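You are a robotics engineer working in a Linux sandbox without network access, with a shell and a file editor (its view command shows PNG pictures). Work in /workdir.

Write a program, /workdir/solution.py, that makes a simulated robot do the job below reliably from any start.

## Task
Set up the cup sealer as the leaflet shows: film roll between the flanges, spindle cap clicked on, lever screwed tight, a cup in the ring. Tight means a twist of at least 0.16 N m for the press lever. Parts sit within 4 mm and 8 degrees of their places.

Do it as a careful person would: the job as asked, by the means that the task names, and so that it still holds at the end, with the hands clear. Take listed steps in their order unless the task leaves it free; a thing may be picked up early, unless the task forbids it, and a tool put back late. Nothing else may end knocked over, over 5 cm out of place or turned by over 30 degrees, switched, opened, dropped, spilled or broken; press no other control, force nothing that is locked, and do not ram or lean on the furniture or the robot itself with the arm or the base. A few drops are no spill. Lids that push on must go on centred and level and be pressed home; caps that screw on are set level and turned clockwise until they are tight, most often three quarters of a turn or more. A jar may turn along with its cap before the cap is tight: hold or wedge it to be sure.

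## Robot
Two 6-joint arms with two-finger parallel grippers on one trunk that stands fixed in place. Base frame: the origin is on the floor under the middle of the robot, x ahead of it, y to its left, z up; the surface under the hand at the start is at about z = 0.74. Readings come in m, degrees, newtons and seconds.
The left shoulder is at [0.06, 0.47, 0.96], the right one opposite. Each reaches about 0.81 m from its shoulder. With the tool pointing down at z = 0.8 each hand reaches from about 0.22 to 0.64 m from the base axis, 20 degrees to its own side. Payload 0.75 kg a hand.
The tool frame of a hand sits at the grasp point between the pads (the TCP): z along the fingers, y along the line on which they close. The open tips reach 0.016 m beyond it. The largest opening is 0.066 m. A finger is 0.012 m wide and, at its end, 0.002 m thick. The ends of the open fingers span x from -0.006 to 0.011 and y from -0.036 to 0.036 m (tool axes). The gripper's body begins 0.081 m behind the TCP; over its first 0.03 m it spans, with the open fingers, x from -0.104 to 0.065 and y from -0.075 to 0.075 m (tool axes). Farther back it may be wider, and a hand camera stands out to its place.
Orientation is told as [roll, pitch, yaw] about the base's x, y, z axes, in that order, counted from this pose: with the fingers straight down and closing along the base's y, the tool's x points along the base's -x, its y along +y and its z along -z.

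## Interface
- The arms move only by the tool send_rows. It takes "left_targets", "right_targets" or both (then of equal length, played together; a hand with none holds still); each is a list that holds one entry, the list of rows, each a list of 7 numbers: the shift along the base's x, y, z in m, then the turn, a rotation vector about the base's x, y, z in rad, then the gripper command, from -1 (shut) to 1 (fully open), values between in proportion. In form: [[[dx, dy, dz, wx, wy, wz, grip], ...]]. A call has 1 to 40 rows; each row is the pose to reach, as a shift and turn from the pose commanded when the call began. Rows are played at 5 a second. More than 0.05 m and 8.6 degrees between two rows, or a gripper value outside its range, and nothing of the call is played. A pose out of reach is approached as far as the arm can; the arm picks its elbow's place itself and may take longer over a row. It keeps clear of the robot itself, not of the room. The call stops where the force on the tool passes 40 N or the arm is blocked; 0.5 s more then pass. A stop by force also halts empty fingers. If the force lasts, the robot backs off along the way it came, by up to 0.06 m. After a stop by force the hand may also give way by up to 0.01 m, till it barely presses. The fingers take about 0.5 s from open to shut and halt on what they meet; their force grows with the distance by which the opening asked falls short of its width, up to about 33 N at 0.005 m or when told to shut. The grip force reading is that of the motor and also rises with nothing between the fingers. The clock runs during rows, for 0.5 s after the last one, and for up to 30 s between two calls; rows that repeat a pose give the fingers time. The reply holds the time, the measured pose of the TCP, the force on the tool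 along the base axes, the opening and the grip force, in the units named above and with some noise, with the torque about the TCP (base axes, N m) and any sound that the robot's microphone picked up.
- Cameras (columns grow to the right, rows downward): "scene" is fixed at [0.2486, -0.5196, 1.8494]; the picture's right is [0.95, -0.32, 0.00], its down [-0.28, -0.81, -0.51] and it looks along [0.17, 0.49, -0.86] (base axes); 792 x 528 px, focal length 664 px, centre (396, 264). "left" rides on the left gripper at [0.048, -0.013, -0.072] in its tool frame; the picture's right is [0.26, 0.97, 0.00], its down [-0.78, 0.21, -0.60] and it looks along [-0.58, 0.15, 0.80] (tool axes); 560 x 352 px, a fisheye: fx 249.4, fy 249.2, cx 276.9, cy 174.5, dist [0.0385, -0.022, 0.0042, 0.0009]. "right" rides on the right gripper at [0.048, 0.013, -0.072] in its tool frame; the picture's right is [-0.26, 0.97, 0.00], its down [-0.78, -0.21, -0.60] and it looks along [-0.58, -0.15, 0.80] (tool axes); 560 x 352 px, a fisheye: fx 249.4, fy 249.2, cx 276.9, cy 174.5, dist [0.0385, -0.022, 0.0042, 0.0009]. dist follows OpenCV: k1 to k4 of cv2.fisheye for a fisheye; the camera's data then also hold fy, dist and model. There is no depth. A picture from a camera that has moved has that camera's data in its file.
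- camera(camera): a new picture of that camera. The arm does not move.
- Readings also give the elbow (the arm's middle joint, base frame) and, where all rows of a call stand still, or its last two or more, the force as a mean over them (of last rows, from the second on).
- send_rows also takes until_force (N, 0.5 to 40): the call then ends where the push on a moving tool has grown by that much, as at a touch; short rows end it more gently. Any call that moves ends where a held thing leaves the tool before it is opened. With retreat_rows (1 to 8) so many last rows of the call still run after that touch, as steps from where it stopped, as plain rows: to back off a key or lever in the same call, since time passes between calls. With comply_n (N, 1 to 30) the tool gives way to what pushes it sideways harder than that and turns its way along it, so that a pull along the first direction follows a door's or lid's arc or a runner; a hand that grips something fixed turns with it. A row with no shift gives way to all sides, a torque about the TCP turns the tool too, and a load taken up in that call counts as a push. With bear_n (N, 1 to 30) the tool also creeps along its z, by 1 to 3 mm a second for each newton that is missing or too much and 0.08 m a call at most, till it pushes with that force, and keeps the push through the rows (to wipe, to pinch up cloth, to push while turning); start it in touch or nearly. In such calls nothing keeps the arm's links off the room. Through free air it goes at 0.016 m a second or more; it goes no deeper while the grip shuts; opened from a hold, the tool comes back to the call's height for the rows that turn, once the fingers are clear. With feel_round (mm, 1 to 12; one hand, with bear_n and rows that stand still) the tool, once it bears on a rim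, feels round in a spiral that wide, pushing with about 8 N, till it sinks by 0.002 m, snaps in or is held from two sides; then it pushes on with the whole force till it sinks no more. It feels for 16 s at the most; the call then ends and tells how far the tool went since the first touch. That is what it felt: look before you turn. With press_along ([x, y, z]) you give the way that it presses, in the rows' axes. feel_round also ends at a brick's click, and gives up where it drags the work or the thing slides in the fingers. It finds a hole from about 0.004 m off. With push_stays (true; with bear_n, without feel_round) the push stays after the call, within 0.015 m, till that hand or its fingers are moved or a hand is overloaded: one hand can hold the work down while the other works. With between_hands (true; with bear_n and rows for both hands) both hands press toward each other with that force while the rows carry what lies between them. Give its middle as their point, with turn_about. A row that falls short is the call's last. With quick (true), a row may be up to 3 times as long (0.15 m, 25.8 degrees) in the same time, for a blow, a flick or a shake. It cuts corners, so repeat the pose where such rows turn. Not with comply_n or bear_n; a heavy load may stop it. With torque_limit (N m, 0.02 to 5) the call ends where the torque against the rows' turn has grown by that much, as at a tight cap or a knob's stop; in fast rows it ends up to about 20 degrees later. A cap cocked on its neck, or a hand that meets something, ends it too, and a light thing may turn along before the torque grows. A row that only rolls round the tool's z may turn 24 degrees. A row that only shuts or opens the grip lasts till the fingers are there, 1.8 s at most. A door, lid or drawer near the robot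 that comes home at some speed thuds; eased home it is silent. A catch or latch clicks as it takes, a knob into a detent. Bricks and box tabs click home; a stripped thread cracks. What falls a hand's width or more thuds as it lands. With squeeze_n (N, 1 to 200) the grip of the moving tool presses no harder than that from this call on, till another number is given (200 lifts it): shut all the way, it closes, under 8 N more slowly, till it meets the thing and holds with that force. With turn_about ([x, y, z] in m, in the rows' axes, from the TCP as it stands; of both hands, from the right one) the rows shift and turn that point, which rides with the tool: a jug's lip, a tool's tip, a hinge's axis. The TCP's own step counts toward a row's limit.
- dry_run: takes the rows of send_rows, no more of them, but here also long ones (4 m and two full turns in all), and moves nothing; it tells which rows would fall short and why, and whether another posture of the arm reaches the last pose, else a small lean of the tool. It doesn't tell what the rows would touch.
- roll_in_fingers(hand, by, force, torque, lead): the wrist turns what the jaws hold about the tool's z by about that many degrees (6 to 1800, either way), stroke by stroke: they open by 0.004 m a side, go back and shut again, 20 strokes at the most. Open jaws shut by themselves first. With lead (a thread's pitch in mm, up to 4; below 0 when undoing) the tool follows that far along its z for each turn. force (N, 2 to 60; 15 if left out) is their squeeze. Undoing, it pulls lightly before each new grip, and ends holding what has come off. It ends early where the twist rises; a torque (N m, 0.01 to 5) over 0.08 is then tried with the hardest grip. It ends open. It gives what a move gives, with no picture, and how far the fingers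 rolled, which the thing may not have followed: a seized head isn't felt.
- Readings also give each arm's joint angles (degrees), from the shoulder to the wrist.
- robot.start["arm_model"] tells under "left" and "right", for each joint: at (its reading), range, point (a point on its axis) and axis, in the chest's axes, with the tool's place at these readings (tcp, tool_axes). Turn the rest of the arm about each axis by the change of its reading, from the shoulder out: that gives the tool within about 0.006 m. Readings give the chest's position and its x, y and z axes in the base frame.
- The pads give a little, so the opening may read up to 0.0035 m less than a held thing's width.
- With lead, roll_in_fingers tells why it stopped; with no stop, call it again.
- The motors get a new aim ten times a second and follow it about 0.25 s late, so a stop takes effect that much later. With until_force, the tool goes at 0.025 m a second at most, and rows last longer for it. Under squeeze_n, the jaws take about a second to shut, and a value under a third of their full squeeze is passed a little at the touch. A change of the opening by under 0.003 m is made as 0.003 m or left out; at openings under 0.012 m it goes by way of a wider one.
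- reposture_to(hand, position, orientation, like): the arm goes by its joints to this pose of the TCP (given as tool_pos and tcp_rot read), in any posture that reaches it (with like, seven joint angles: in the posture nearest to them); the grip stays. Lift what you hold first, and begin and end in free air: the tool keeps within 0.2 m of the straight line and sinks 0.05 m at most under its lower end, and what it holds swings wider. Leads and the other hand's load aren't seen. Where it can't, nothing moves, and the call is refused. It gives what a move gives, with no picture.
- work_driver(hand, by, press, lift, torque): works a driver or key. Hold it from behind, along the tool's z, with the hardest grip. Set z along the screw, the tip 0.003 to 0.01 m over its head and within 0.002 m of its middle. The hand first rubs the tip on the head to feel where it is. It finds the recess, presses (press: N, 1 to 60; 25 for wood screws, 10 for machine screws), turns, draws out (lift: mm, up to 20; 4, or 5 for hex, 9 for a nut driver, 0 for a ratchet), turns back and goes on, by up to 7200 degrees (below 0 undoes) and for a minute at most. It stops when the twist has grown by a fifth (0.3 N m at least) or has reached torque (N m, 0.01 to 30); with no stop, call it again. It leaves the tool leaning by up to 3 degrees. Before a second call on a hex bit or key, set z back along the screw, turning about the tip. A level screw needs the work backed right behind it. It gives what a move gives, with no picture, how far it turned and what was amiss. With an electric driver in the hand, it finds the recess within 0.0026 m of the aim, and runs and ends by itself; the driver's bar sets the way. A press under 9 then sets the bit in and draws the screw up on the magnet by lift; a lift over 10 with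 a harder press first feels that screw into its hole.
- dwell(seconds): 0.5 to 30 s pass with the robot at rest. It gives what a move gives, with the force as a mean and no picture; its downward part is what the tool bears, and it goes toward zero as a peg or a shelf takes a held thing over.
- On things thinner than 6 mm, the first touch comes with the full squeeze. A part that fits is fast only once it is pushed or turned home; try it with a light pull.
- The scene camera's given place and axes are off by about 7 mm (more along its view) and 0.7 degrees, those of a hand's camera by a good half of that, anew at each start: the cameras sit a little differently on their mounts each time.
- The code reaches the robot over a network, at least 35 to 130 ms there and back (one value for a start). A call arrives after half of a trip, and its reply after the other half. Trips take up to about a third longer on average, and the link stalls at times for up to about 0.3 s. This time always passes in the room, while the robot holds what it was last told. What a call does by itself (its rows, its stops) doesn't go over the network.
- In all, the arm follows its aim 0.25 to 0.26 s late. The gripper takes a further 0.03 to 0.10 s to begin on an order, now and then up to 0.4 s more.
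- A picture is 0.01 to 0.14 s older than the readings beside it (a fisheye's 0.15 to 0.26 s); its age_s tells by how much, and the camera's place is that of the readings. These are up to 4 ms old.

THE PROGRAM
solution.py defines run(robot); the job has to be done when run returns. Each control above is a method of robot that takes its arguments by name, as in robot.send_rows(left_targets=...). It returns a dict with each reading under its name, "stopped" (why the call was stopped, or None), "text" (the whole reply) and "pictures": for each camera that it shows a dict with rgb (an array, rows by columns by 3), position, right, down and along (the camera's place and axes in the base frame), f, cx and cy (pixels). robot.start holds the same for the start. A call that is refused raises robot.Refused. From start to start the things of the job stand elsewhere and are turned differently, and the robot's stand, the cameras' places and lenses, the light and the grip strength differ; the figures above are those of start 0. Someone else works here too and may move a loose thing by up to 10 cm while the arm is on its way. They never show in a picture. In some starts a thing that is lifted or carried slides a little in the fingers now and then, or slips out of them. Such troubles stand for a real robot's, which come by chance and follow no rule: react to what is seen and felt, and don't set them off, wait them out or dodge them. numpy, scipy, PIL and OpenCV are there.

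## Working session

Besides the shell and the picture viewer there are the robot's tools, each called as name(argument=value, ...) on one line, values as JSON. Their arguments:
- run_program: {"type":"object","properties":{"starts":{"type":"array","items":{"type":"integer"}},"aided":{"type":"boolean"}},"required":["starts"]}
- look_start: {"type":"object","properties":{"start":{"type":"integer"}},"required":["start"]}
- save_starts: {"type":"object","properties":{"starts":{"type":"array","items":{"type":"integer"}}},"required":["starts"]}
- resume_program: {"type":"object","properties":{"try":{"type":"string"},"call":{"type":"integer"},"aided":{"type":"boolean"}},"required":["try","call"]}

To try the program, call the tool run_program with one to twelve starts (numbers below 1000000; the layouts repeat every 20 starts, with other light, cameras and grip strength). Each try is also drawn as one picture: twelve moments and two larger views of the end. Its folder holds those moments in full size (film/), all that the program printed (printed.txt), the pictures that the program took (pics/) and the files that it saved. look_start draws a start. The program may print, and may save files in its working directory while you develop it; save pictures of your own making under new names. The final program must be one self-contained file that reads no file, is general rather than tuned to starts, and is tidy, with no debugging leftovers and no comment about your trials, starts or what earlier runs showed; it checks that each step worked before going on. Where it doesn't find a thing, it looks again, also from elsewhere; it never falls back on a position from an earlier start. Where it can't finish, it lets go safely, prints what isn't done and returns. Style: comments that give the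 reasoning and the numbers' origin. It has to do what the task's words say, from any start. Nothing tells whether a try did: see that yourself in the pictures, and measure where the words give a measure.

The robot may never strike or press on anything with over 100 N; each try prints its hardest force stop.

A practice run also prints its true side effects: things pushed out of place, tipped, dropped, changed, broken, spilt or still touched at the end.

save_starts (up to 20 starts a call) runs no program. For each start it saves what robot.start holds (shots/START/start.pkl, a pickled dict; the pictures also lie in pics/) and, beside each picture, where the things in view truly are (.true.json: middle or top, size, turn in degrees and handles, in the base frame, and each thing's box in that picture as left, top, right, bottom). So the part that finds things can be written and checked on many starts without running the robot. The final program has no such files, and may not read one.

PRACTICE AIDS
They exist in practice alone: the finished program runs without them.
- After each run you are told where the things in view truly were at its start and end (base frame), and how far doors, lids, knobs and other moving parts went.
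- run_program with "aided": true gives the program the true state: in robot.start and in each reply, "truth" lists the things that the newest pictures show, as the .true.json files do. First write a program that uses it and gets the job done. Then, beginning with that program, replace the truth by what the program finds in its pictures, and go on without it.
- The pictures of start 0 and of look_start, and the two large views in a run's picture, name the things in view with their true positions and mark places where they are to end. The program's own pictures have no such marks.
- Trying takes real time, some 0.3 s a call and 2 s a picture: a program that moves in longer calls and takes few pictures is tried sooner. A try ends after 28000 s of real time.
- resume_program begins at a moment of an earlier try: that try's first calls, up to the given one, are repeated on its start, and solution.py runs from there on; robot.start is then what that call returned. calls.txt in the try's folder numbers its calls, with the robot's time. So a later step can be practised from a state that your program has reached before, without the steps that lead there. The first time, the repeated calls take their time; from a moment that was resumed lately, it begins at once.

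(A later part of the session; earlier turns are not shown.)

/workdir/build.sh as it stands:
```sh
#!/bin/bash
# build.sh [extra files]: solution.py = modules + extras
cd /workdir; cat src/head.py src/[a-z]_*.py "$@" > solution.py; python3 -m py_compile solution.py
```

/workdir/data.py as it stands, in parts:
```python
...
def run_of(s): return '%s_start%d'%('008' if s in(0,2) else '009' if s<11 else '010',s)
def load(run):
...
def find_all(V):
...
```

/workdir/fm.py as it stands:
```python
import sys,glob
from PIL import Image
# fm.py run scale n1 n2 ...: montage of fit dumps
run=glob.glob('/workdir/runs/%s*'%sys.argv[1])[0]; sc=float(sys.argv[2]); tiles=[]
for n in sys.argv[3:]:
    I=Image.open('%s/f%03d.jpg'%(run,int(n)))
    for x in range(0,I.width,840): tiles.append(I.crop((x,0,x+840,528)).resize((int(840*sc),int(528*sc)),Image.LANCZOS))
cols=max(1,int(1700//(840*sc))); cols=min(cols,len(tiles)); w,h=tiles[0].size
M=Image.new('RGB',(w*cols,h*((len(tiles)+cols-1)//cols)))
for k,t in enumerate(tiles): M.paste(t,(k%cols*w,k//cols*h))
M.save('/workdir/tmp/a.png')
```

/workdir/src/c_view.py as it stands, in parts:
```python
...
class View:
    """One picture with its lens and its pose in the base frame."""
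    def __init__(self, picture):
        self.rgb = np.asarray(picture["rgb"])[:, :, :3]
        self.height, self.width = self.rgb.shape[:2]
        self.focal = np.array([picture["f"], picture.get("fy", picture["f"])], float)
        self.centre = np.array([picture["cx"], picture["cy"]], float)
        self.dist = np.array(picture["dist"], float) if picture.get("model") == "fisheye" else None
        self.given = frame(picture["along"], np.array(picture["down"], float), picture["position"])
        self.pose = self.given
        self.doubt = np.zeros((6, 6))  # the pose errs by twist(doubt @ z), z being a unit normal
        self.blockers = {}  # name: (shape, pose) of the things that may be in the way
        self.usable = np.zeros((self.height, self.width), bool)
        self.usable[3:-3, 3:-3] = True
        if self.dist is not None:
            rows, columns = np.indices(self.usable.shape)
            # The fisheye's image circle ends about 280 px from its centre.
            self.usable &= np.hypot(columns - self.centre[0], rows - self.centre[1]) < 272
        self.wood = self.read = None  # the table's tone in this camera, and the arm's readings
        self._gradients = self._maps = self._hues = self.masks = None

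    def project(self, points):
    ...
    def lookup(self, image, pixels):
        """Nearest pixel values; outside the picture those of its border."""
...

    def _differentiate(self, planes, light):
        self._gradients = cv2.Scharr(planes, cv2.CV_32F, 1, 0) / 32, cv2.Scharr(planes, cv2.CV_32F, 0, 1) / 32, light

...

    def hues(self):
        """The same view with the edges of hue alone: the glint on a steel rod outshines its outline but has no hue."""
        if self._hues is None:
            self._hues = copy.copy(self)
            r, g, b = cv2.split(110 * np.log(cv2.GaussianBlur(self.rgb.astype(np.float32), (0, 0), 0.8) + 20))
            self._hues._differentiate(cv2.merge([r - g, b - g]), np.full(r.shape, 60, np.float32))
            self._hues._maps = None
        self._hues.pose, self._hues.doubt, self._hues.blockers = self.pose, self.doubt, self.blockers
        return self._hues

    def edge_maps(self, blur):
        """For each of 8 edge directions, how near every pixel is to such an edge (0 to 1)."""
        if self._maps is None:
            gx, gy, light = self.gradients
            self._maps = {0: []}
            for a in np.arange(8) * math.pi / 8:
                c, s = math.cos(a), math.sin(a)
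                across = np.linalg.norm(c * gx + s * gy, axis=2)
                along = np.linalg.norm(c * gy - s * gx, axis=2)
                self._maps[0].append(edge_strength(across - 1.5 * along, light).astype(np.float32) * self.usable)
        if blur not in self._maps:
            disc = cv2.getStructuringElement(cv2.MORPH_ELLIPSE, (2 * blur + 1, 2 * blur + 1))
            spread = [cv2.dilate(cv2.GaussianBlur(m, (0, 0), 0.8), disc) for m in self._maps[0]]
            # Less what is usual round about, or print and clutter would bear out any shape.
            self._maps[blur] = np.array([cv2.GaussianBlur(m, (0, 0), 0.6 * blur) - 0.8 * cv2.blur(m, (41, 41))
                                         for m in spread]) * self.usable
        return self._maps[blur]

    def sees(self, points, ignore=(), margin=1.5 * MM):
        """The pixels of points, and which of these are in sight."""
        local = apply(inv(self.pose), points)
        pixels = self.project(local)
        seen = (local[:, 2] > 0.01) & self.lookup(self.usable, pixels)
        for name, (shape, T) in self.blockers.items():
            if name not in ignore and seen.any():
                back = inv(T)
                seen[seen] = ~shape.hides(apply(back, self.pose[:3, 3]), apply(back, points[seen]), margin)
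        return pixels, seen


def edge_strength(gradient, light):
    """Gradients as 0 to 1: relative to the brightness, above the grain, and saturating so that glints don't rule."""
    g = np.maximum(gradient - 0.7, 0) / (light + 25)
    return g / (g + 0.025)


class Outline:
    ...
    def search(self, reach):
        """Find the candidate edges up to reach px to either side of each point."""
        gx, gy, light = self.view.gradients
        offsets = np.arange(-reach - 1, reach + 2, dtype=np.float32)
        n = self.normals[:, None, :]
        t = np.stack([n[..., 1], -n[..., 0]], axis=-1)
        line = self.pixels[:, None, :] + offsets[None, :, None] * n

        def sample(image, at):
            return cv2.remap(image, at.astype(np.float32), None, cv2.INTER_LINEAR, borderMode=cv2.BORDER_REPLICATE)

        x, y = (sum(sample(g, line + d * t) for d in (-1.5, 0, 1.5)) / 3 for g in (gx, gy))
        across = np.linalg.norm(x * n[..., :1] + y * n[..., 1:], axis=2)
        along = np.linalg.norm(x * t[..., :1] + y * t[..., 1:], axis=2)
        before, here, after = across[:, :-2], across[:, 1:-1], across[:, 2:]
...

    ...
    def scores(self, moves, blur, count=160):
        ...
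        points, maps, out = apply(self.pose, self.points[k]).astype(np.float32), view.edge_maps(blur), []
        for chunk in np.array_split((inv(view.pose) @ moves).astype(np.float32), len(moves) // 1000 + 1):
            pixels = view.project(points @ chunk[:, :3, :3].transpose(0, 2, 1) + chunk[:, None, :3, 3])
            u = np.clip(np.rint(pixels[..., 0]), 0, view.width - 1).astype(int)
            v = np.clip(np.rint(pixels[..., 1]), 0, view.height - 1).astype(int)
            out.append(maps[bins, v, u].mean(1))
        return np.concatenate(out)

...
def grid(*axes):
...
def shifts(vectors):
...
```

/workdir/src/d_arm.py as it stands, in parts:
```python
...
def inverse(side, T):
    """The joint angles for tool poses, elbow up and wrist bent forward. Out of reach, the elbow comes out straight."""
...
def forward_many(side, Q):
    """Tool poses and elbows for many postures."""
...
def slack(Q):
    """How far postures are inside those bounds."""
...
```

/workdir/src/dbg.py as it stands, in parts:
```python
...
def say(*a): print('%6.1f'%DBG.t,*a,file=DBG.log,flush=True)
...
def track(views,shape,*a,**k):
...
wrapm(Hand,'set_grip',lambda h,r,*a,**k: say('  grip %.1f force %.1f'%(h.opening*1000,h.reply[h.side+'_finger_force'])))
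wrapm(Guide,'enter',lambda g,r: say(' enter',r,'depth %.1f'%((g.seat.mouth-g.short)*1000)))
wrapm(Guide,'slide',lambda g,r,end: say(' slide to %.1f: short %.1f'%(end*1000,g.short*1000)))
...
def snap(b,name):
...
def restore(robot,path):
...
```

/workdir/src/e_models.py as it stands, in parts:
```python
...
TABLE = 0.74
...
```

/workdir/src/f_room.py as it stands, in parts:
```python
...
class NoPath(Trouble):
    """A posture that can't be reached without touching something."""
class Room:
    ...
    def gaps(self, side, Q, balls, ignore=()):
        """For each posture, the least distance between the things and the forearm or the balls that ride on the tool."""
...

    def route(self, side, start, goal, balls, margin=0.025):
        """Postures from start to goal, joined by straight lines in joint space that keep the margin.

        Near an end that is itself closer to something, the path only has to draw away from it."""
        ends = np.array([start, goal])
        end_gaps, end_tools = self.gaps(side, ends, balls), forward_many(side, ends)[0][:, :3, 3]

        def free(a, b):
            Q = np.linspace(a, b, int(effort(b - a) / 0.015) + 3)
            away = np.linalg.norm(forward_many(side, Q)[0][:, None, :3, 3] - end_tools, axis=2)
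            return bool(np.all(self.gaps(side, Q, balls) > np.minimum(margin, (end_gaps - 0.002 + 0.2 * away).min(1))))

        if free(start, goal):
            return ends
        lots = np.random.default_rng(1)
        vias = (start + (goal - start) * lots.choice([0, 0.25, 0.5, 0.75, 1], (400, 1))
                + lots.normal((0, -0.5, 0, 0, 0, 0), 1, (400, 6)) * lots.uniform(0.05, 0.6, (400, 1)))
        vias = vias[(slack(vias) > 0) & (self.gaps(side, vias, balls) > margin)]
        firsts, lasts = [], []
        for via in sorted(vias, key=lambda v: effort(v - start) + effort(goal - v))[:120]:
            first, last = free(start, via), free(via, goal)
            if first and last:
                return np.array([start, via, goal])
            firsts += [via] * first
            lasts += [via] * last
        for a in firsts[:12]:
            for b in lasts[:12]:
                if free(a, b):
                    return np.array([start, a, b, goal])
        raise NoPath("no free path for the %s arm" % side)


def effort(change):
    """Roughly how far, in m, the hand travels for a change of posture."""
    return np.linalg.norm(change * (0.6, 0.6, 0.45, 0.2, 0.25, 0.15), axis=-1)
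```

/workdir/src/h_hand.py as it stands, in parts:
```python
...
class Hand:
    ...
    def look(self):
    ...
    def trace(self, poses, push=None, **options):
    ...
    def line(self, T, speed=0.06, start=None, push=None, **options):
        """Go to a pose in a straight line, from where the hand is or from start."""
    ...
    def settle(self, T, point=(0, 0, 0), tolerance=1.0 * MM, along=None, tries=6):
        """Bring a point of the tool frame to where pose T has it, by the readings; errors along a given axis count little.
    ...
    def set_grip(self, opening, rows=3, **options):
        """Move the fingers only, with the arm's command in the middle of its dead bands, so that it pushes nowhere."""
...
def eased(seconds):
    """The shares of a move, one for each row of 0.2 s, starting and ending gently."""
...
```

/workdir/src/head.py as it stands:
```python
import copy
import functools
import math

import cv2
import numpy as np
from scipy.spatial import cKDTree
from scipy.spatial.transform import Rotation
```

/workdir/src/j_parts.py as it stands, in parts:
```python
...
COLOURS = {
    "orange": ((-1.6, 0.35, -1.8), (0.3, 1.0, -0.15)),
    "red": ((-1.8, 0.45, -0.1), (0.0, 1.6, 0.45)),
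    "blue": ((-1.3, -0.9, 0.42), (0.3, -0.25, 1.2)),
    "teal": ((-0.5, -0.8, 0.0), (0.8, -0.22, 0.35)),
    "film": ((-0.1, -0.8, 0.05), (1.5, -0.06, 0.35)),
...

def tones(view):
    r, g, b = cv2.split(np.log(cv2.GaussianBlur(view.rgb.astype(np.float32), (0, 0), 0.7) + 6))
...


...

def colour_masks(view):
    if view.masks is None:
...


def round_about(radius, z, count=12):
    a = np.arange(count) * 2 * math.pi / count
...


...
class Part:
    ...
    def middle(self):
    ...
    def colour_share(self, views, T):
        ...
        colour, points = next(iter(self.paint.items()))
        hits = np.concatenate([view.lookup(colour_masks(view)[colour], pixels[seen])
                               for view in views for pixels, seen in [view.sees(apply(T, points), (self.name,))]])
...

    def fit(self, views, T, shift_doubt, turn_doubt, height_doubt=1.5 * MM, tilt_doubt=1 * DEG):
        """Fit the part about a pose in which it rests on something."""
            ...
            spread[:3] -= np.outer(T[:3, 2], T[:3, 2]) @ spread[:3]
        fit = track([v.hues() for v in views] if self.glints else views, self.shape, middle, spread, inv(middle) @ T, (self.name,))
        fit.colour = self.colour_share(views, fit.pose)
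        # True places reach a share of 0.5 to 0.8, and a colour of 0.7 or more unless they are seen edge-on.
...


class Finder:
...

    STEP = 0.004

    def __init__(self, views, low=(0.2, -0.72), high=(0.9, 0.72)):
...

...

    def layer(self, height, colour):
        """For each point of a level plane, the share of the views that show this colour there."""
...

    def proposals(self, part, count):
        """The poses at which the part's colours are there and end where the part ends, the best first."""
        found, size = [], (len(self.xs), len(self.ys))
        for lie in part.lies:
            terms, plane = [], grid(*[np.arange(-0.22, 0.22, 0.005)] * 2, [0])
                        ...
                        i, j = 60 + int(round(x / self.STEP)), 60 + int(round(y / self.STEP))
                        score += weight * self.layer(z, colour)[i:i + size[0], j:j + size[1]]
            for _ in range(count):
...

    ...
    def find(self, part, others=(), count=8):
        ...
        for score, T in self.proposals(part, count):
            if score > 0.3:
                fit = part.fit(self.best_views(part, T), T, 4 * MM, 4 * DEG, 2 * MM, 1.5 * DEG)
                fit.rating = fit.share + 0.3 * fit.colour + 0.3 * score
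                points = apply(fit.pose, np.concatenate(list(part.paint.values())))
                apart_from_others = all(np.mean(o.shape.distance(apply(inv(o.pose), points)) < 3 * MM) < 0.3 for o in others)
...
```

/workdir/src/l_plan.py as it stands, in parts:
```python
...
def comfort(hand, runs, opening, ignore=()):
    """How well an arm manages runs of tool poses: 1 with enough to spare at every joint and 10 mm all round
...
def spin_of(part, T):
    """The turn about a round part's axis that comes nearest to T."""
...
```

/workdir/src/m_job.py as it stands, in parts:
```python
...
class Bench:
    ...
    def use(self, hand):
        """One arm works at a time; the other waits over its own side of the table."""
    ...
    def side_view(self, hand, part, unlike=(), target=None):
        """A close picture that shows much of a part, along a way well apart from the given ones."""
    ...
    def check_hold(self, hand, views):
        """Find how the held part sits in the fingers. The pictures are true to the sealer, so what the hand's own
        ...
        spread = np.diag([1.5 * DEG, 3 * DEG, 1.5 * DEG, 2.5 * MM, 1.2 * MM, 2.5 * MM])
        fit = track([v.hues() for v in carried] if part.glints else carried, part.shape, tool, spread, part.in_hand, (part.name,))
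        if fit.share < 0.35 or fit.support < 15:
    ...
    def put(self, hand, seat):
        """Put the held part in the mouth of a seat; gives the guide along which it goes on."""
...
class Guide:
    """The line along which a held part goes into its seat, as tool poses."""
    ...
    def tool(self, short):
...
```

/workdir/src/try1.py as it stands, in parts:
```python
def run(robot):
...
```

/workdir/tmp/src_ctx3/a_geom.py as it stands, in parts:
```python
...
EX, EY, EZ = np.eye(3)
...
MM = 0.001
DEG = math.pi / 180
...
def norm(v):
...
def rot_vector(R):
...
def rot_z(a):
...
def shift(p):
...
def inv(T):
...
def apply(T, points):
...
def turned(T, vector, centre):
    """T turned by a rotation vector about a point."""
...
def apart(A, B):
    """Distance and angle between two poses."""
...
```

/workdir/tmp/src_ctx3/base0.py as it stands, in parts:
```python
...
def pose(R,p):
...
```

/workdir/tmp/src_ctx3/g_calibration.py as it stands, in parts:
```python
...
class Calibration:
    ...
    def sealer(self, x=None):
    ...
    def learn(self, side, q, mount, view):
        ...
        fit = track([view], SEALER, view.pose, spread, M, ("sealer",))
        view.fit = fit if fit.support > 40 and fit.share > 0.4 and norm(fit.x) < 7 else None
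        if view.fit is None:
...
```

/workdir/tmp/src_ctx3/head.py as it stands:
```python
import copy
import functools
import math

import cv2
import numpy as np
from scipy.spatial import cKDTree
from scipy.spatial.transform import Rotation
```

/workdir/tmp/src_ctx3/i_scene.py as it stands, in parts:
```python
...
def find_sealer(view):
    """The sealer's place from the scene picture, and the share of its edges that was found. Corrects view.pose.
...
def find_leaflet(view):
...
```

```bash
cd /workdir && cat > prof.py <<'E'
exec(open('data.py').read())
import cProfile,pstats,resource
cv2.setNumThreads(1)
def go():
    D,V,cal,room=load(run_of(7)); parts=find_all(V); print([round(p.f.share,2) for p in parts])
cProfile.run('go()','/tmp/p.out'); pstats.Stats('/tmp/p.out').sort_stats('tottime').print_stats(14); print(resource.getrusage(0).ru_maxrss/1024)
E
export OMP_NUM_THREADS=1 OPENBLAS_NUM_THREADS=1; timeout 300 python3 prof.py | cut -c1-150 | grep -v "^$"
```

```text
[np.float64(0.69), np.float64(0.83), np.float64(0.67), np.float64(0.74), np.float64(0.71), np.float64(0.73), np.float64(0.76), np.float64(0.79), np.fl
Mon Dec 28 06:46:16 2026    /tmp/p.out
         5947819 function calls (5931980 primitive calls) in 17.088 seconds
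   Ordered by: internal time
   List reduced from 336 to 14 due to restriction <14>
   ncalls  tottime  percall  cumtime  percall filename:lineno(function)
   157585    2.172    0.000    2.172    0.000 {method 'reduce' of 'numpy.ufunc' objects}
    30652    1.708    0.000    2.080    0.000 /workdir/src/c_view.py:25(project)
    78944    1.341    0.000    1.341    0.000 /workdir/src/b_shape.py:146(_through_box)
       10    1.086    0.109    4.243    0.424 /workdir/src/j_parts.py:146(proposals)
    28388    0.740    0.000    2.495    0.000 /workdir/src/b_shape.py:91(hides)
     2024    0.683    0.000    1.793    0.001 /workdir/src/c_view.py:129(search)
    84317    0.646    0.000    0.675    0.000 /workdir/src/a_geom.py:70(apply)
    15536    0.583    0.000    0.583    0.000 {remap}
    81327    0.413    0.000    0.413    0.000 {Rodrigues}
   117254    0.375    0.000    0.744    0.000 /workdir/src/a_geom.py:66(inv)
    30742    0.374    0.000    0.374    0.000 /workdir/src/c_view.py:31(_bend)
      339    0.342    0.001    2.416    0.007 /workdir/src/c_view.py:158(scores)
      126    0.341    0.003    7.564    0.060 /workdir/src/c_view.py:186(__init__)
     4001    0.337    0.000    1.397    0.000 /workdir/src/b_shape.py:72(edges)
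947.62890625
```

```bash
cd /workdir && cp -r src tmp/src_ctx5 && python3 - <<'E'
p='src/c_view.py'; s=open(p).read()
s=s.replace("        self._gradients = self._maps = self._hues = self.masks = None\n",
"        self.source, self.by_hue = self, False  # copies of a view share what is worked out from its pixels\n        self.maps, self.colours = {}, None\n")
a=s.index('    def _differentiate'); b=s.index('    def sees(')
s=s[:a]+'''    def hues(self):
        """The same view with the edges of hue alone: the glint on a steel rod outshines its outline but has no hue."""
        view = copy.copy(self)
        view.by_hue = True
        return view

    def edge_maps(self, blur):
        """For each of 8 edge directions, how near every second pixel is to such an edge (up to 127)."""
        if (self.by_hue, blur) not in self.maps:
            gx, gy, light = gradients(self.source, self.by_hue)
            xx, xy, yy = (cv2.transform(a * b, np.ones((1, a.shape[2]))) for a, b in ((gx, gx), (gx, gy), (gy, gy)))
            maps = {1: [], 2: [], 3: [], 4: []}
            for a in np.arange(8) * math.pi / 8:
                c, s = math.cos(a), math.sin(a)
                across = np.maximum(c * c * xx + 2 * c * s * xy + s * s * yy, 0)
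                along = np.maximum(xx + yy - across, 0)
                strength = cv2.GaussianBlur(edge_strength(np.sqrt(across) - 1.5 * np.sqrt(along), light) * self.usable, (0, 0), 0.8)
                # Less what is usual round about, or print and clutter would bear out any shape.
                for size, planes in maps.items():
                    spread = cv2.dilate(strength, cv2.getStructuringElement(cv2.MORPH_ELLIPSE, (2 * size + 1,) * 2))[::2, ::2]
                    near = cv2.GaussianBlur(spread, (0, 0), 0.3 * size) - 0.8 * cv2.blur(spread, (21, 21))
                    planes.append((127 * near * self.usable[::2, ::2]).astype(np.int8))
            self.maps.update({(self.by_hue, size): np.array(planes) for size, planes in maps.items()})
        return self.maps[self.by_hue, blur]

'''+s[b:]
s=s.replace('''def edge_strength(gradient, light):''','''@functools.lru_cache(maxsize=5)
def gradients(view, by_hue):
    """x and y gradients of brightness and two colour differences, or of hue alone, and the local brightness."""
    if by_hue:
        r, g, b = cv2.split(110 * np.log(cv2.GaussianBlur(view.rgb.astype(np.float32), (0, 0), 0.8) + 20))
        planes, light = cv2.merge([r - g, b - g]), np.full(r.shape, 60, np.float32)
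    else:
        r, g, b = cv2.split(view.rgb.astype(np.float32))
        light = cv2.GaussianBlur(0.3 * r + 0.5 * g + 0.2 * b, (0, 0), 0.6)
        planes = np.dstack([light, cv2.GaussianBlur(cv2.merge([r - g, 0.5 * (r + g) - b]), (0, 0), 0.9)])
        light = cv2.GaussianBlur(light, (0, 0), 1.5)
    return cv2.Scharr(planes, cv2.CV_32F, 1, 0) / 32, cv2.Scharr(planes, cv2.CV_32F, 0, 1) / 32, light


def edge_strength(gradient, light):''')
s=s.replace("        gx, gy, light = self.view.gradients\n","        gx, gy, light = gradients(self.view.source, self.view.by_hue)\n")
s=s.replace('''            u = np.clip(np.rint(pixels[..., 0]), 0, view.width - 1).astype(int)
            v = np.clip(np.rint(pixels[..., 1]), 0, view.height - 1).astype(int)
            out.append(maps[bins, v, u].mean(1))
''','''            u = np.clip(np.rint(pixels[..., 0] / 2), 0, maps.shape[2] - 1).astype(int)
            v = np.clip(np.rint(pixels[..., 1] / 2), 0, maps.shape[1] - 1).astype(int)
            out.append(maps[bins, v, u].mean(1) / 127)
''')
s=s.replace("len(moves) // 1000 + 1","len(moves) // 400 + 1")
s=s.replace('''        self.focal = np.array([picture["f"], picture.get("fy", picture["f"])], float)
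        self.centre = np.array([picture["cx"], picture["cy"]], float)
        self.dist = np.array(picture["dist"], float) if''','''        self.focal = np.array([picture["f"], picture.get("fy", picture["f"])], np.float32)
        self.centre = np.array([picture["cx"], picture["cy"]], np.float32)
        self.dist = np.array(picture["dist"], np.float32) if''')
open(p,'w').write(s)

p='src/j_parts.py'; s=open(p).read()
a=s.index('def colour_masks'); b=s.index('def round_about')
s=s[:a]+'''def colour_bits(view):
    """For each pixel, a bit for each of the colours."""
    if view.colours is None:
        relative = tones(view) - view.wood.astype(np.float32)
        view.colours = sum((cv2.inRange(relative, *COLOURS[name]) > 0) * np.uint16(bit) for name, bit in BITS.items())
    return view.colours


'''+s[b:]
s=s.replace('''def tones(view):''','''BITS = {name: 1 << k for k, name in enumerate(COLOURS)}


def tones(view):''').replace("}\n\n\nBITS","}\nBITS")
s=s.replace("view.lookup(colour_masks(view)[colour], pixels[seen])","view.lookup(colour_bits(view), pixels[seen]) & BITS[colour] > 0")
a=s.index('    def layer(self'); b=s.index('    def proposals')
s=s[:a]+'''    def layer(self, level, colour):
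        """For each point of a level plane, the share of the views that show this colour there."""
        if level not in self.layers:
            points = grid(self.xs, self.ys, [TABLE + level * self.RISE]).reshape(len(self.xs), -1, 3)
            votes, total = np.zeros((len(BITS), *points.shape[:2]), np.float32), 0.3
            for view, is_open in zip(self.views, self.open):
                local = apply(inv(view.pose), points).astype(np.float32)
                pixels = view.project(local)
                weight = cv2.remap(is_open.view(np.uint8), pixels, None, cv2.INTER_NEAREST) * (local[..., 2] > 0)
                weight = weight * (0.35 / np.linalg.norm(local, axis=2))  # near views count more
                bits, total = cv2.remap(colour_bits(view), pixels, None, cv2.INTER_NEAREST), total + weight
                for vote, bit in zip(votes, BITS.values()):
                    vote += weight * (bits & bit > 0)
            self.layers[level] = dict(zip(BITS, (255 * votes / total).astype(np.uint8)))
        return np.pad(self.layers[level][colour] / np.float32(255), 60)

'''+s[b:]
s=s.replace("    STEP = 0.004\n","    STEP, RISE = 0.004, 0.008\n")
s=s.replace("        found, size = [], (len(self.xs), len(self.ys))\n","        found, size, layer = [], (len(self.xs), len(self.ys)), functools.cache(self.layer)\n")
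s=s.replace("score += weight * self.layer(z, colour)[i:i + size[0], j:j + size[1]]","score += weight * layer(round(z / self.RISE), colour)[i:i + size[0], j:j + size[1]]")
open(p,'w').write(s)
p='src/head.py'; s=open(p).read()
s=s.replace("import Rotation\n","import Rotation\n\ncv2.setNumThreads(1)  # the pictures are small\n")
open(p,'w').write(s)
E
export OMP_NUM_THREADS=1 OPENBLAS_NUM_THREADS=1; timeout 300 python3 prof.py | cut -c1-150 | grep -v "^$" | head -14;  timeout 300 python3 prof.py | tail -1
```

```text
[np.float64(0.69), np.float64(0.83), np.float64(0.67), np.float64(0.73), np.float64(0.71), np.float64(0.73), np.float64(0.76), np.float64(0.79), np.fl
Mon Dec 28 06:47:07 2026    /tmp/p.out
         6015652 function calls (5999402 primitive calls) in 16.625 seconds
   Ordered by: internal time
   List reduced from 342 to 14 due to restriction <14>
   ncalls  tottime  percall  cumtime  percall filename:lineno(function)
    32112    1.653    0.000    1.990    0.000 /workdir/src/c_view.py:26(project)
   159689    1.643    0.000    1.643    0.000 {method 'reduce' of 'numpy.ufunc' objects}
    79056    1.369    0.000    1.369    0.000 /workdir/src/b_shape.py:146(_through_box)
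       10    1.095    0.109    3.916    0.392 /workdir/src/j_parts.py:145(proposals)
    28653    0.761    0.000    2.562    0.000 /workdir/src/b_shape.py:91(hides)
     2076    0.711    0.000    2.267    0.001 /workdir/src/c_view.py:128(search)
    85371    0.657    0.000    0.673    0.000 /workdir/src/a_geom.py:70(apply)
    15360    0.435    0.000    0.435    0.000 {remap}
216.38671875
```

```bash
cd /workdir && python3 - <<'E'
p='src/j_parts.py'; s=open(p).read()
s=s.replace("            if score > 0.3:\n","            if score > max([0.3] + [0.8 * fit.score for fit in fits]):\n")
s=s.replace("                fit.rating = fit.share + 0.3 * fit.colour + 0.3 * score\n","                fit.score, fit.rating = score, fit.share + 0.3 * fit.colour + 0.3 * score\n")
open(p,'w').write(s)
p='src/f_room.py'; s=open(p).read()
a=s.index('    def route('); b=s.index('def effort')
s=s[:a]+'''    def route(self, side, start, goal, balls, margin=0.025):
        """Postures from start to goal, joined by straight lines in joint space that keep the margin.

        Near an end that is itself closer to something, the path only has to draw away from it."""
        ends = np.array([start, goal])
        end_gaps, end_tools = self.gaps(side, ends, balls), forward_many(side, ends)[0]

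        def clear(Q):
            away = np.linalg.norm(forward_many(side, Q)[0][:, None, :3, 3] - end_tools[:, :3, 3], axis=2)
            return self.gaps(side, Q, balls) > np.minimum(margin, (end_gaps - 0.002 + 0.15 * away).min(1))

        @functools.cache
        def free(i, j):
            return clear(np.linspace(nodes[i], nodes[j], int(effort(nodes[i] - nodes[j]) / 0.015) + 3)).all()

        nodes = ends
        if free(0, 1):
            return ends
        # Stops drawn by lot: about the straight way but higher, and a short step from either end.
        lots = np.random.default_rng(1)
        vias = (start + (goal - start) * lots.uniform(-0.2, 1.2, (400, 1)).clip(0, 1)
                + lots.normal((0, -0.5, 0, 0, 0, 0), 1, (400, 6)) * lots.uniform(0.05, 0.5, (400, 1)))
        steps = inverse(side, shifts(lots.normal((0, 0, 0.04), 0.05, (40, 3)))[:, None] @ end_tools).reshape(-1, 6)
        vias = np.r_[vias, steps][slack(np.r_[vias, steps]) > -3 * DEG]
        nodes = np.r_[ends, vias[clear(vias)]]
        # Short lines are likelier to be free, so they are tried first; corners are cut afterwards.
        lengths = effort(nodes[:, None] - nodes) ** 1.5 + 0.01
        for _ in range(150):
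            distances, before = dijkstra(lengths, indices=1, return_predecessors=True)
            if np.isinf(distances[0]):
                break
            path = [0]
            while path[-1] != 1:
                path.append(before[path[-1]])
            blocked = [(i, j) for i, j in zip(path, path[1:]) if not free(i, j)]
            for i, j in blocked:
                lengths[i, j] = lengths[j, i] = 0
            if not blocked:
                corners = [0]
                while corners[-1] != 1:
                    corners.append(next(j for j in path[::-1] if free(corners[-1], j)))
                return nodes[corners]
        raise NoPath("no free path for the %s arm" % side)


'''+s[b:]
open(p,'w').write(s)
p='src/head.py'; s=open(p).read()
s=s.replace("from scipy.spatial import cKDTree","from scipy.sparse.csgraph import dijkstra\nfrom scipy.spatial import cKDTree")
open(p,'w').write(s)
E
cat > chk.py <<'E'
exec(open('data.py').read())
P=pickle.load(open('tmp/poses.pkl','rb'))
for s in map(int,sys.argv[1:]):
    t=time.time(); st=pickle.load(open('shots/%d/start.pkl'%s,'rb')); sc=View(st['pictures']['scene']); pl,sh=find_sealer(sc); L=find_leaflet(sc)
    D,V,cal,room=load(run_of(s)); parts=find_all(V); o='%2d sealer %.0f leaf %.0f |'%(s,norm(pl[:2]-cal.x[:2])*1000,apart(L,D['leaflet'])[0]*1000)
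    for p in parts:
        names=['inner flange','outer flange'] if 'flange' in p.name else [p.name]
        o+=' --' if p.f is None else ' %.0f'%(1000*min(norm(p.middle-apply(P[s][n],p.centre)) for n in names))
    print(o,'%.0fs'%(time.time()-t),flush=True)
E
export OMP_NUM_THREADS=1 OPENBLAS_NUM_THREADS=1; (python3 chk.py 0 1 2 3 4 5 6 7 8 9 10 11 12 13 14 15 16 17 18 19 > tmp/chk.txt 2>&1 &) ; cat runs/018_start4/log.txt | grep "fit f" | cut -c1-150; python3 fm.py 018_start4 0.67 1 3 4
```

```text
 125.0   fit f001 fit<close_fit share 0.60 support 82 z [-0.1 -0.2 -0.4  0.3  0.4  0.7] sealer -
 135.9   fit f002 fit<close_fit share 0.64 support 175 z [-0.  -0.   0.1 -0.3  0.1 -0.7] sealer - 0.43/72
 152.6   fit f003 check_hold<pick share 0.69 support 85 z [-0.2 -0.1 -0.5 -0.1  0.4 -0.6] sealer 0.41/69
 180.4   fit f004 check_hold<watch share 0.34 support 113 z [-0.2  0.3 -0.1  0.8  0.6 -0.7] sealer 0.68/101 0.75/469 0.75/517
```

View /workdir/tmp/a.png

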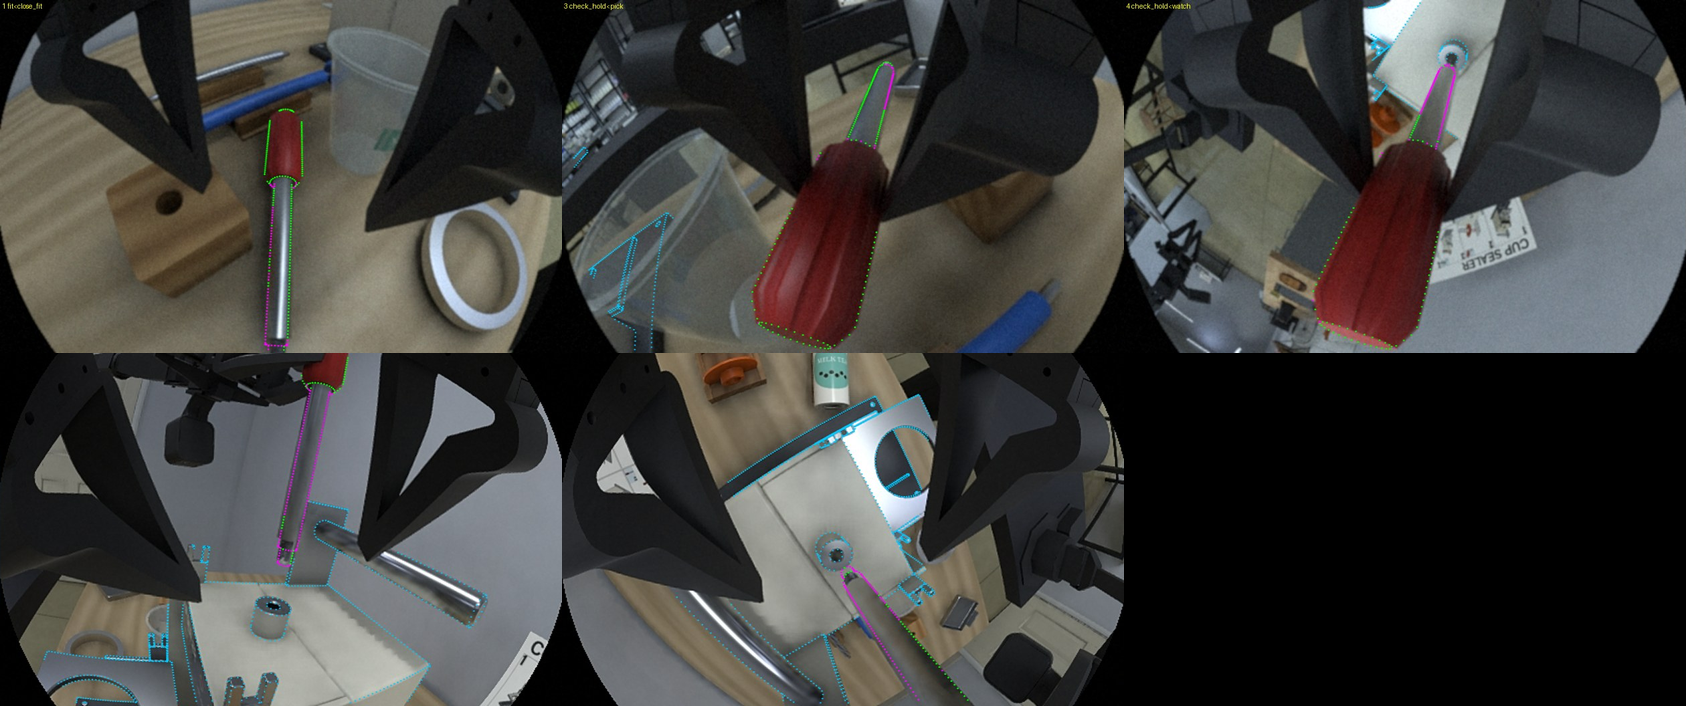

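```bash
cd /workdir && python3 - <<'E'
p='src/m_job.py'; s=open(p).read()
s=s.replace("fit = track([v.hues() for v in carried] if part.glints else carried, part.shape,","fit = track(carried, part.shape,")
open(p,'w').write(s)
p='src/j_parts.py'; s=open(p).read()
s=s.replace('''        fit = track([v.hues() for v in views] if self.glints else views, self.shape, middle, spread, inv(middle) @ T, (self.name,))
''','''        by_hue = self.glints and middle[2, 3] < TABLE + 0.12  # hue tells steel from the wooden table, not from the sealer
        fit = track([v.hues() for v in views] if by_hue else views, self.shape, middle, spread, inv(middle) @ T, (self.name,))
''')
open(p,'w').write(s)
p='src/g_calibration.py'; s=open(p).read()
s=s.replace("fit.share > 0.4 and","fit.share > 0.5 and")
open(p,'w').write(s)
E
cat > src/try1.py <<'E'
def run(robot):
    import os
    print({k:v for k,v in os.environ.items() if 'THREAD' in k})
    b=restore(robot,'018_start4/leverup'); p=b.P['lever']; h=b.hands[1]
    try:
        g=b.put(h,p.seat); snap(b,'leverin')
        T=g.tool(g.short); h.trace([T]*5,g.way*3); say('pressed depth %.1f'%((g.seat.mouth-g.short)*1000),h.force)
        views=[h.look()]; views+=b.side_view(h.other,p,[],apply(p.pose,(0,0,.02))); b.check_hold(h,views); say('depth %.1f'%((g.seat.mouth-g.short)*1000)); b.use(h)
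        r=comfort(h,np.array([g.tool(g.short)@p.in_hand@pose(rot_z(a*DEG))@inv(p.in_hand) for a in range(-120,121,10)])[:,None],.04,('lever',)); say(r)
        snap(b,'lever2')
    except Exception:
        print(traceback.format_exc()[-700:])
E
./build.sh src/dbg.py src/try1.py
```

```text
(no output)
```

resume_program(try="018_start4", call=54)

```text
start 4: the program ran to its end; ended at 212 s after 17 calls; force stops 0; side effects: sealer lever is still touched; picture: runs/019_start4/film.png
truly, at the start (base frame, m): orange flange middle [0.517, -0.204, 0.788], turned 78.0 degrees; orange flange middle [0.5, -0.285, 0.788], turned 78.0 degrees; film roll middle [0.371, -0.134, 0.776], turned 153.0 degrees; steel roller middle [0.636, 0.313, 0.766], turned 116.0 degrees; blue winder middle [0.565, 0.296, 0.766], turned 90.0 degrees; drip pan middle [0.334, 0.532, 0.756], turned -147.0 degrees; cup ring middle [0.324, 0.269, 0.75], turned -57.0 degrees; plastic cup middle [0.474, 0.261, 0.792], turned -80.0 degrees; spindle cap middle [0.385, -0.283, 0.768], turned -79.0 degrees; press lever middle [0.459, 0.368, 0.753], turned 140.0 degrees; roll rest middle [0.371, -0.134, 0.746], turned -118.0 degrees
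truly, at the end (base frame, m): orange flange middle [0.517, -0.204, 0.788], turned 78.0 degrees; orange flange middle [0.5, -0.285, 0.788], turned 78.0 degrees; film roll middle [0.371, -0.134, 0.776], turned 153.0 degrees; steel roller middle [0.636, 0.313, 0.766], turned 116.0 degrees; blue winder middle [0.565, 0.296, 0.766], turned 90.0 degrees; drip pan middle [0.334, 0.532, 0.756], turned -147.0 degrees; cup ring middle [0.324, 0.269, 0.75], turned -57.0 degrees; plastic cup middle [0.474, 0.261, 0.792], turned -80.0 degrees; spindle cap middle [0.385, -0.283, 0.768], turned -79.0 degrees; press lever middle [0.528, 0.05, 1.099], turned 139.0 degrees
{'OPENBLAS_NUM_THREADS': '1', 'OMP_NUM_THREADS': '1'}
```

```bash
cd /workdir; cat runs/019*/log.txt | cut -c1-190; cat tmp/chk.txt
```

```text
 159.9   travel l [33. 15. 79. 77. 27. 99.] err [ 0.  -0.1 -0.4 -0.  -0.1  0. ]
 167.1   travel r [ 45.  26.  61.   4.  51. -40.] err [-0.  -0.3  0.3 -0.1 -0.4 -0.2]
 177.6   travel r [ 37.  38.  38.  32.  59. 144.] err [-0.1  0.1 -0.1 -0.   0.4  0.1]
 177.6   fit f001 check_hold<watch share 0.61 support 205 z [ 0.  -0.2  0.5  0.9  0.2 -1.2] sealer 0.69/96 0.74/469 0.75/508
 185.9   travel r [  0. -24.  96.   0. 108.   0.] err [-0.1 -0.3  0.   0.1 -0.2 -0.3]
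 188.6   line l err [-2.2  1.3  7. ] F [ 4.1 -1.6  0.2] q [33. 16. 83. 88. 26. 88.]
 191.8   settle 0.6 [-1.1  0.9  1.3]
 194.8   line l err [-1.1  0.1  1.5] F [ 1.2 -0.7  0.4] q [33. 17. 85. 93. 26. 83.]
 194.8  enter True depth 8.5
 194.8 SNAP leverin call 66 wall 128 cpu 2 rss 142 MB send_rows 36 camera 2
 197.0 pressed depth 8.6 [-4.   2.6  7.6]
 204.4   travel r [  46.   21.   77.   -4.   22. -129.] err [ 0.1  0.1  0.2 -0.1  0.2  0.3]
 204.4   fit f002 check_hold<run share 0.65 support 170 z [-0.1 -0.1 -0.3  0.2  0.2  0.4] sealer 0.68/73 0.75/564
 204.4 depth 7.6
 211.8   travel r [  0. -24.  96.   0. 108.   0.] err [ 0.3 -0.  -0.3  0.1 -0.   0.3]
 211.8 [-2.  -1.5 -0.9 -0.6 -0.6 -0.6 -0.6 -0.6  0.7  1.6  2.   1.7  0.7 -0.3 -0.8  0.1  1.1  2.   1.9  1.3  0.2 -0.6 -0.6 -0.6 -0.6]
 211.8 SNAP lever2 call 71 wall 146 cpu 3 rss 155 MB send_rows 51 camera 4
 0 sealer 5 leaf 4 | 0 2 0 0 0 0 0 0 0 1 11s
 1 sealer 53 leaf 67 | 0 0 0 0 8 0 0 0 0 0 13s
 2 sealer 5 leaf 14 | 2 0 0 0 0 0 0 0 0 0 11s
 3 sealer 29 leaf 46 | 0 0 0 0 0 0 0 0 0 0 10s
 4 sealer 15 leaf 12 | 0 0 0 0 0 0 0 0 0 0 11s
 5 sealer 19 leaf 22 | 1 2 0 0 0 0 1 0 0 0 11s
 6 sealer 7 leaf 7 | 0 0 0 0 1 0 0 0 0 0 11s
 7 sealer 7 leaf 3 | 0 0 0 0 0 0 0 0 0 0 11s
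 8 sealer 12 leaf 5 | 0 0 0 1 0 0 0 0 0 0 11s
 9 sealer 17 leaf 18 | 0 1 0 0 0 0 1 0 0 1 12s
10 sealer 11 leaf 10 | 0 0 0 0 0 0 0 0 0 0 12s
11 sealer 9 leaf 13 | 0 0 0 1 0 0 0 0 0 3 11s
12 sealer 13 leaf 18 | 0 0 0 0 1 0 0 0 0 0 10s
13 sealer 20 leaf 32 | 0 0 0 0 0 0 0 0 0 0 11s
14 sealer 19 leaf 8 | 0 0 0 0 0 0 0 0 0 0 10s
15 sealer 15 leaf 14 | 0 0 0 0 0 0 0 0 0 0 10s
16 sealer 19 leaf 17 | 0 0 0 0 0 0 0 0 0 0 10s
17 sealer 20 leaf 21 | 0 0 0 0 0 0 0 0 0 0 11s
```

```bash
cd /workdir && cat > src/try1.py <<'E'
def run(robot):
    b=restore(robot,'019*/lever2'); p=b.P['lever']; h=b.hands[1]
    try:
        S=b.calibration.sealer()@p.seat.place; g=Guide(h,p.seat,spin_of(p,inv(S)@p.pose)); base=g.tool(g.short); ax=S[:3,3]
        def at(a): return turned(base,EZ*a*DEG,ax)
        def tq(): return np.array(h.reply['left_wrist_torque'])
        def state(l): say(l,'z %.1f'%((h.tool[2,3]-base[2,3])*1000),'ang %.1f'%(rot_vector(h.tool[:3,:3]@base[:3,:3].T)[2]/DEG),'F',h.force,'T',(tq()*100).round(),'open %.1f'%(h.opening*1000),'ff',h.reply['left_finger_force'])
        a0=0
        for k in range(22):
            h.trace([at(a0+(-45-a0)*s) for s in np.r_[0,eased(1.6)]],g.way*2); state('%d turned'%k)
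            if k==0:
                h.trace([at(-45)]*6,-g.way*3); state('pull'); h.trace([at(-45)]*4,g.way*0); state('rest')
            h.held=None; h.set_grip(.042,3); a0=5
            h.trace([at(-45+50*s) for s in eased(1.4)]); h.settle(at(5),tolerance=1.5*MM,tries=1)
            if k%3==0:
                v=[h.look()]; f=p.fit(v,S@shift((0,0,.004)),1*MM,1*DEG,3*MM,1*DEG); say('   lever short %.1f tilt %.1f'%((f.pose[2,3]-S[2,3])*1000,math.acos(f.pose[2,2])/DEG))
            h.set_grip(0,4)
        h.set_grip(.045,3); h.line(h.tool@shift((0,0,-.06)))
    except Exception:
        print(traceback.format_exc()[-700:])
E
./build.sh src/dbg.py src/try1.py
```

```text
(no output)
```

resume_program(try="019_start4", call=71)

```text
start 4: the program ran to its end; ended at 212 s after 0 calls; force stops 0; side effects: sealer lever is still touched; picture: runs/020_start4/film.png
truly, at the start (base frame, m): orange flange middle [0.517, -0.204, 0.788], turned 78.0 degrees; orange flange middle [0.5, -0.285, 0.788], turned 78.0 degrees; film roll middle [0.371, -0.134, 0.776], turned 153.0 degrees; steel roller middle [0.636, 0.313, 0.766], turned 116.0 degrees; blue winder middle [0.565, 0.296, 0.766], turned 90.0 degrees; drip pan middle [0.334, 0.532, 0.756], turned -147.0 degrees; cup ring middle [0.324, 0.269, 0.75], turned -57.0 degrees; plastic cup middle [0.474, 0.261, 0.792], turned -80.0 degrees; spindle cap middle [0.385, -0.283, 0.768], turned -79.0 degrees; press lever middle [0.459, 0.368, 0.753], turned 140.0 degrees; roll rest middle [0.371, -0.134, 0.746], turned -118.0 degrees
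truly, at the end (base frame, m): orange flange middle [0.517, -0.204, 0.788], turned 78.0 degrees; orange flange middle [0.5, -0.285, 0.788], turned 78.0 degrees; film roll middle [0.371, -0.134, 0.776], turned 153.0 degrees; steel roller middle [0.636, 0.313, 0.766], turned 116.0 degrees; blue winder middle [0.565, 0.296, 0.766], turned 90.0 degrees; drip pan middle [0.334, 0.532, 0.756], turned -147.0 degrees; cup ring middle [0.324, 0.269, 0.75], turned -57.0 degrees; plastic cup middle [0.474, 0.261, 0.792], turned -80.0 degrees; spindle cap middle [0.385, -0.283, 0.768], turned -79.0 degrees; press lever middle [0.528, 0.05, 1.099], turned 139.0 degrees
Traceback (most recent call last):
  File "solution.py", line 2153, in run
    h.trace([at(a0+(-45-a0)*s) for s in np.r_[0,eased(1.6)]],g.way*2); state('%d turned'%k)
    ~~~~~~~^^^^^^^^^^^^^^^^^^^^^^^^^^^^^^^^^^^^^^^^^^^^^^^^^^^^^^^^^^
  File "solution.py", line 1136, in trace
    raise Trouble("a straight move of the %s hand leaves its reach" % self.side)
<run_path>.Trouble: a straight move of the left hand leaves its reach
```

```bash
cd /workdir; grep -v "grip \|settle\|fit f" runs/020*/log.txt | cut -c1-190
```

```text
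(no output)
```

```bash
cd /workdir && python3 - <<'E'
p='src/try1.py'; s=open(p).read()
s=s.replace("-45+50*s","-38+43*s").replace("-45","-38")
open(p,'w').write(s)
E
./build.sh src/dbg.py src/try1.py
```

```text
(no output)
```

resume_program(try="019_start4", call=71)

```text
start 4: the program ran to its end; ended at 441 s after 109 calls; force stops 0; side effects: none; picture: runs/021_start4/film.png
truly, at the start (base frame, m): orange flange middle [0.517, -0.204, 0.788], turned 78.0 degrees; orange flange middle [0.5, -0.285, 0.788], turned 78.0 degrees; film roll middle [0.371, -0.134, 0.776], turned 153.0 degrees; steel roller middle [0.636, 0.313, 0.766], turned 116.0 degrees; blue winder middle [0.565, 0.296, 0.766], turned 90.0 degrees; drip pan middle [0.334, 0.532, 0.756], turned -147.0 degrees; cup ring middle [0.324, 0.269, 0.75], turned -57.0 degrees; plastic cup middle [0.474, 0.261, 0.792], turned -80.0 degrees; spindle cap middle [0.385, -0.283, 0.768], turned -79.0 degrees; press lever middle [0.459, 0.368, 0.753], turned 140.0 degrees; roll rest middle [0.371, -0.134, 0.746], turned -118.0 degrees
truly, at the end (base frame, m): orange flange middle [0.517, -0.204, 0.788], turned 78.0 degrees; orange flange middle [0.5, -0.285, 0.788], turned 78.0 degrees; film roll middle [0.371, -0.134, 0.776], turned 153.0 degrees; steel roller middle [0.636, 0.313, 0.766], turned 116.0 degrees; blue winder middle [0.565, 0.296, 0.766], turned 90.0 degrees; drip pan middle [0.334, 0.532, 0.756], turned -147.0 degrees; cup ring middle [0.324, 0.269, 0.75], turned -57.0 degrees; plastic cup middle [0.474, 0.261, 0.792], turned -80.0 degrees; spindle cap middle [0.385, -0.283, 0.768], turned -79.0 degrees; press lever middle [0.528, 0.05, 1.095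], turned -59.0 degrees
```

```bash
cd /workdir; grep -v "grip \|settle\|fit f" runs/021*/log.txt | cut -c1-190
```

```text
 215.3 0 turned z -0.1 ang -37.7 F [-10.3   2.   -0.9] T [-22.   7.  23.] open 29.1 ff 33.5
 217.7 pull z -0.0 ang -37.8 F [  2.4  -2.6 -11.2] T [-7. 20. 13.] open 29.1 ff 32.9
 219.7 rest z 0.1 ang -37.8 F [-2.  -1.9 -4.8] T [-7. 18.  7.] open 29.1 ff 33.3
 225.8    lever short 2.7 tilt 0.6
 230.9 1 turned z 0.0 ang -37.7 F [ 3.6 -1.5  7.6] T [  3.   3. -13.] open 29.1 ff 33.4
 241.8 2 turned z -1.2 ang -37.5 F [10.  -3.2 11.5] T [  9.   5. -18.] open 29.1 ff 33.1
 252.7 3 turned z 0.0 ang -37.7 F [ 2.5 -0.6  6.1] T [ -1.  25. -21.] open 28.9 ff 32.9
 258.8    lever short 2.5 tilt 0.4
 263.9 4 turned z -0.3 ang -37.9 F [ 1.6 -1.6  6. ] T [-15.  11. -20.] open 28.7 ff 33.4
 273.4 5 turned z -1.4 ang -37.9 F [12.4 -4.9 11.4] T [ -8.   5. -20.] open 28.7 ff 32.9
 282.5 6 turned z 0.3 ang -37.8 F [ 6.8 -3.9 10.9] T [-18.  -9.   0.] open 28.9 ff 32.6
 288.2    lever short 1.5 tilt 0.6
 293.5 7 turned z -0.0 ang -37.5 F [-6.3  1.6  3.9] T [-27.   2.  18.] open 29.1 ff 32.8
 302.9 8 turned z -2.0 ang -37.7 F [-5.4  2.   4.3] T [-20.   1. -15.] open 29.1 ff 32.7
 313.7 9 turned z -0.3 ang -38.0 F [11.9 -3.2 12.3] T [ 11.   9. -21.] open 29.1 ff 33.2
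 318.0    lever short 0.6 tilt 0.6
 323.1 10 turned z 0.1 ang -37.7 F [-8.8  1.8  1.5] T [-24.  21.  18.] open 29.1 ff 33.0
 334.2 11 turned z 2.1 ang -37.6 F [-5.2 -0.7  2.9] T [-16.   7.  25.] open 28.7 ff 32.9
 343.6 12 turned z 0.4 ang -37.7 F [ 5.2 -4.4  9.6] T [ 11.   8. -10.] open 28.7 ff 33.4
 349.6    lever short 0.6 tilt 0.5
 354.8 13 turned z 0.4 ang -37.7 F [-1.5  1.7  5.4] T [-18.   2.   5.] open 28.7 ff 32.9
 364.0 14 turned z 0.8 ang -37.6 F [-9.2  3.1  2.1] T [-23.   6.  22.] open 28.9 ff 32.9
 373.3 15 turned z -0.3 ang -37.9 F [-6.3  4.6  3.7] T [-8. 15.  2.] open 29.1 ff 32.6
 377.6    lever short -0.4 tilt 0.8
 382.8 16 turned z -0.1 ang -37.8 F [1.8 0.1 7.5] T [-9.  6. -9.] open 29.1 ff 33.5
 392.1 17 turned z -0.2 ang -37.6 F [-8.3  0.   0.8] T [-25.   5.  24.] open 29.1 ff 32.6
 401.5 18 turned z -0.5 ang -37.9 F [ 8.   0.  11.4] T [ 10.  12. -21.] open 28.7 ff 33.0
 405.7    lever short -0.6 tilt 0.6
 410.8 19 turned z -1.4 ang -37.7 F [0.2 0.5 4.2] T [-9. 15. -9.] open 28.7 ff 33.0
 420.1 20 turned z -0.8 ang -37.9 F [ 7.5 -3.9  9.5] T [ -3.   9. -14.] open 28.7 ff 33.2
 431.0 21 turned z 2.3 ang -37.6 F [-3.5 -0.7  4.5] T [-18.   1.  24.] open 28.7 ff 33.5
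 435.2    lever short -0.9 tilt 0.7
 440.8   line l err [-1.4  0.7  1.1] F [ 0.7 -0.4 -0.8] q [32.  4. 99. 99. 23. 77.]
```

```bash
cd /workdir && cat > src/try1.py <<'E'
def run(robot):
    b=restore(robot,'019*/lever2'); p=b.P['lever']; h=b.hands[1]
    try:
        S=b.calibration.sealer()@p.seat.place; g=Guide(h,p.seat,spin_of(p,inv(S)@p.pose)); base=g.tool(g.short); ax=S[:3,3]
        def at(a): return turned(base,EZ*a*DEG,ax)
        def tq(): return np.array(h.reply['left_wrist_torque'])
        def ang(): return rot_vector(h.tool[:3,:3]@base[:3,:3].T)[2]/DEG
        def state(l): say(l,'z %.1f'%((h.tool[2,3]-base[2,3])*1000),'ang %.1f'%ang(),'F',h.force,'T',(tq()*100).round(),'open %.1f'%(h.opening*1000),h.reply['stopped'] or '')
        a0=0
        for k in range(44):
            try: h.trace([at(a0+(-38-a0)*s) for s in np.r_[0,eased(1.2)]],g.way*1,**({'torque_limit':.3} if k>18 else {}))
            except Stopped as e: pass
            state('%d'%k)
            h.held=None; h.set_grip(.042,2); a0=5; a1=ang()
            h.trace([at(a1+(5-a1)*s) for s in eased(1.0)])
            if k%3==0 and k>20:
                v=[h.look()]; f=p.fit(v,S@shift((0,0,.0)),1*MM,1*DEG,3*MM,1*DEG); say('   lever short %.1f tilt %.1f'%((f.pose[2,3]-S[2,3])*1000,math.acos(f.pose[2,2])/DEG))
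            if k in(27,43): snap(b,'s%d'%k)
            h.set_grip(0,3)
        h.set_grip(.045,3); h.line(h.tool@shift((0,0,-.06)))
    except Exception:
        print(traceback.format_exc()[-700:])
E
./build.sh src/dbg.py src/try1.py
```

```text
(no output)
```

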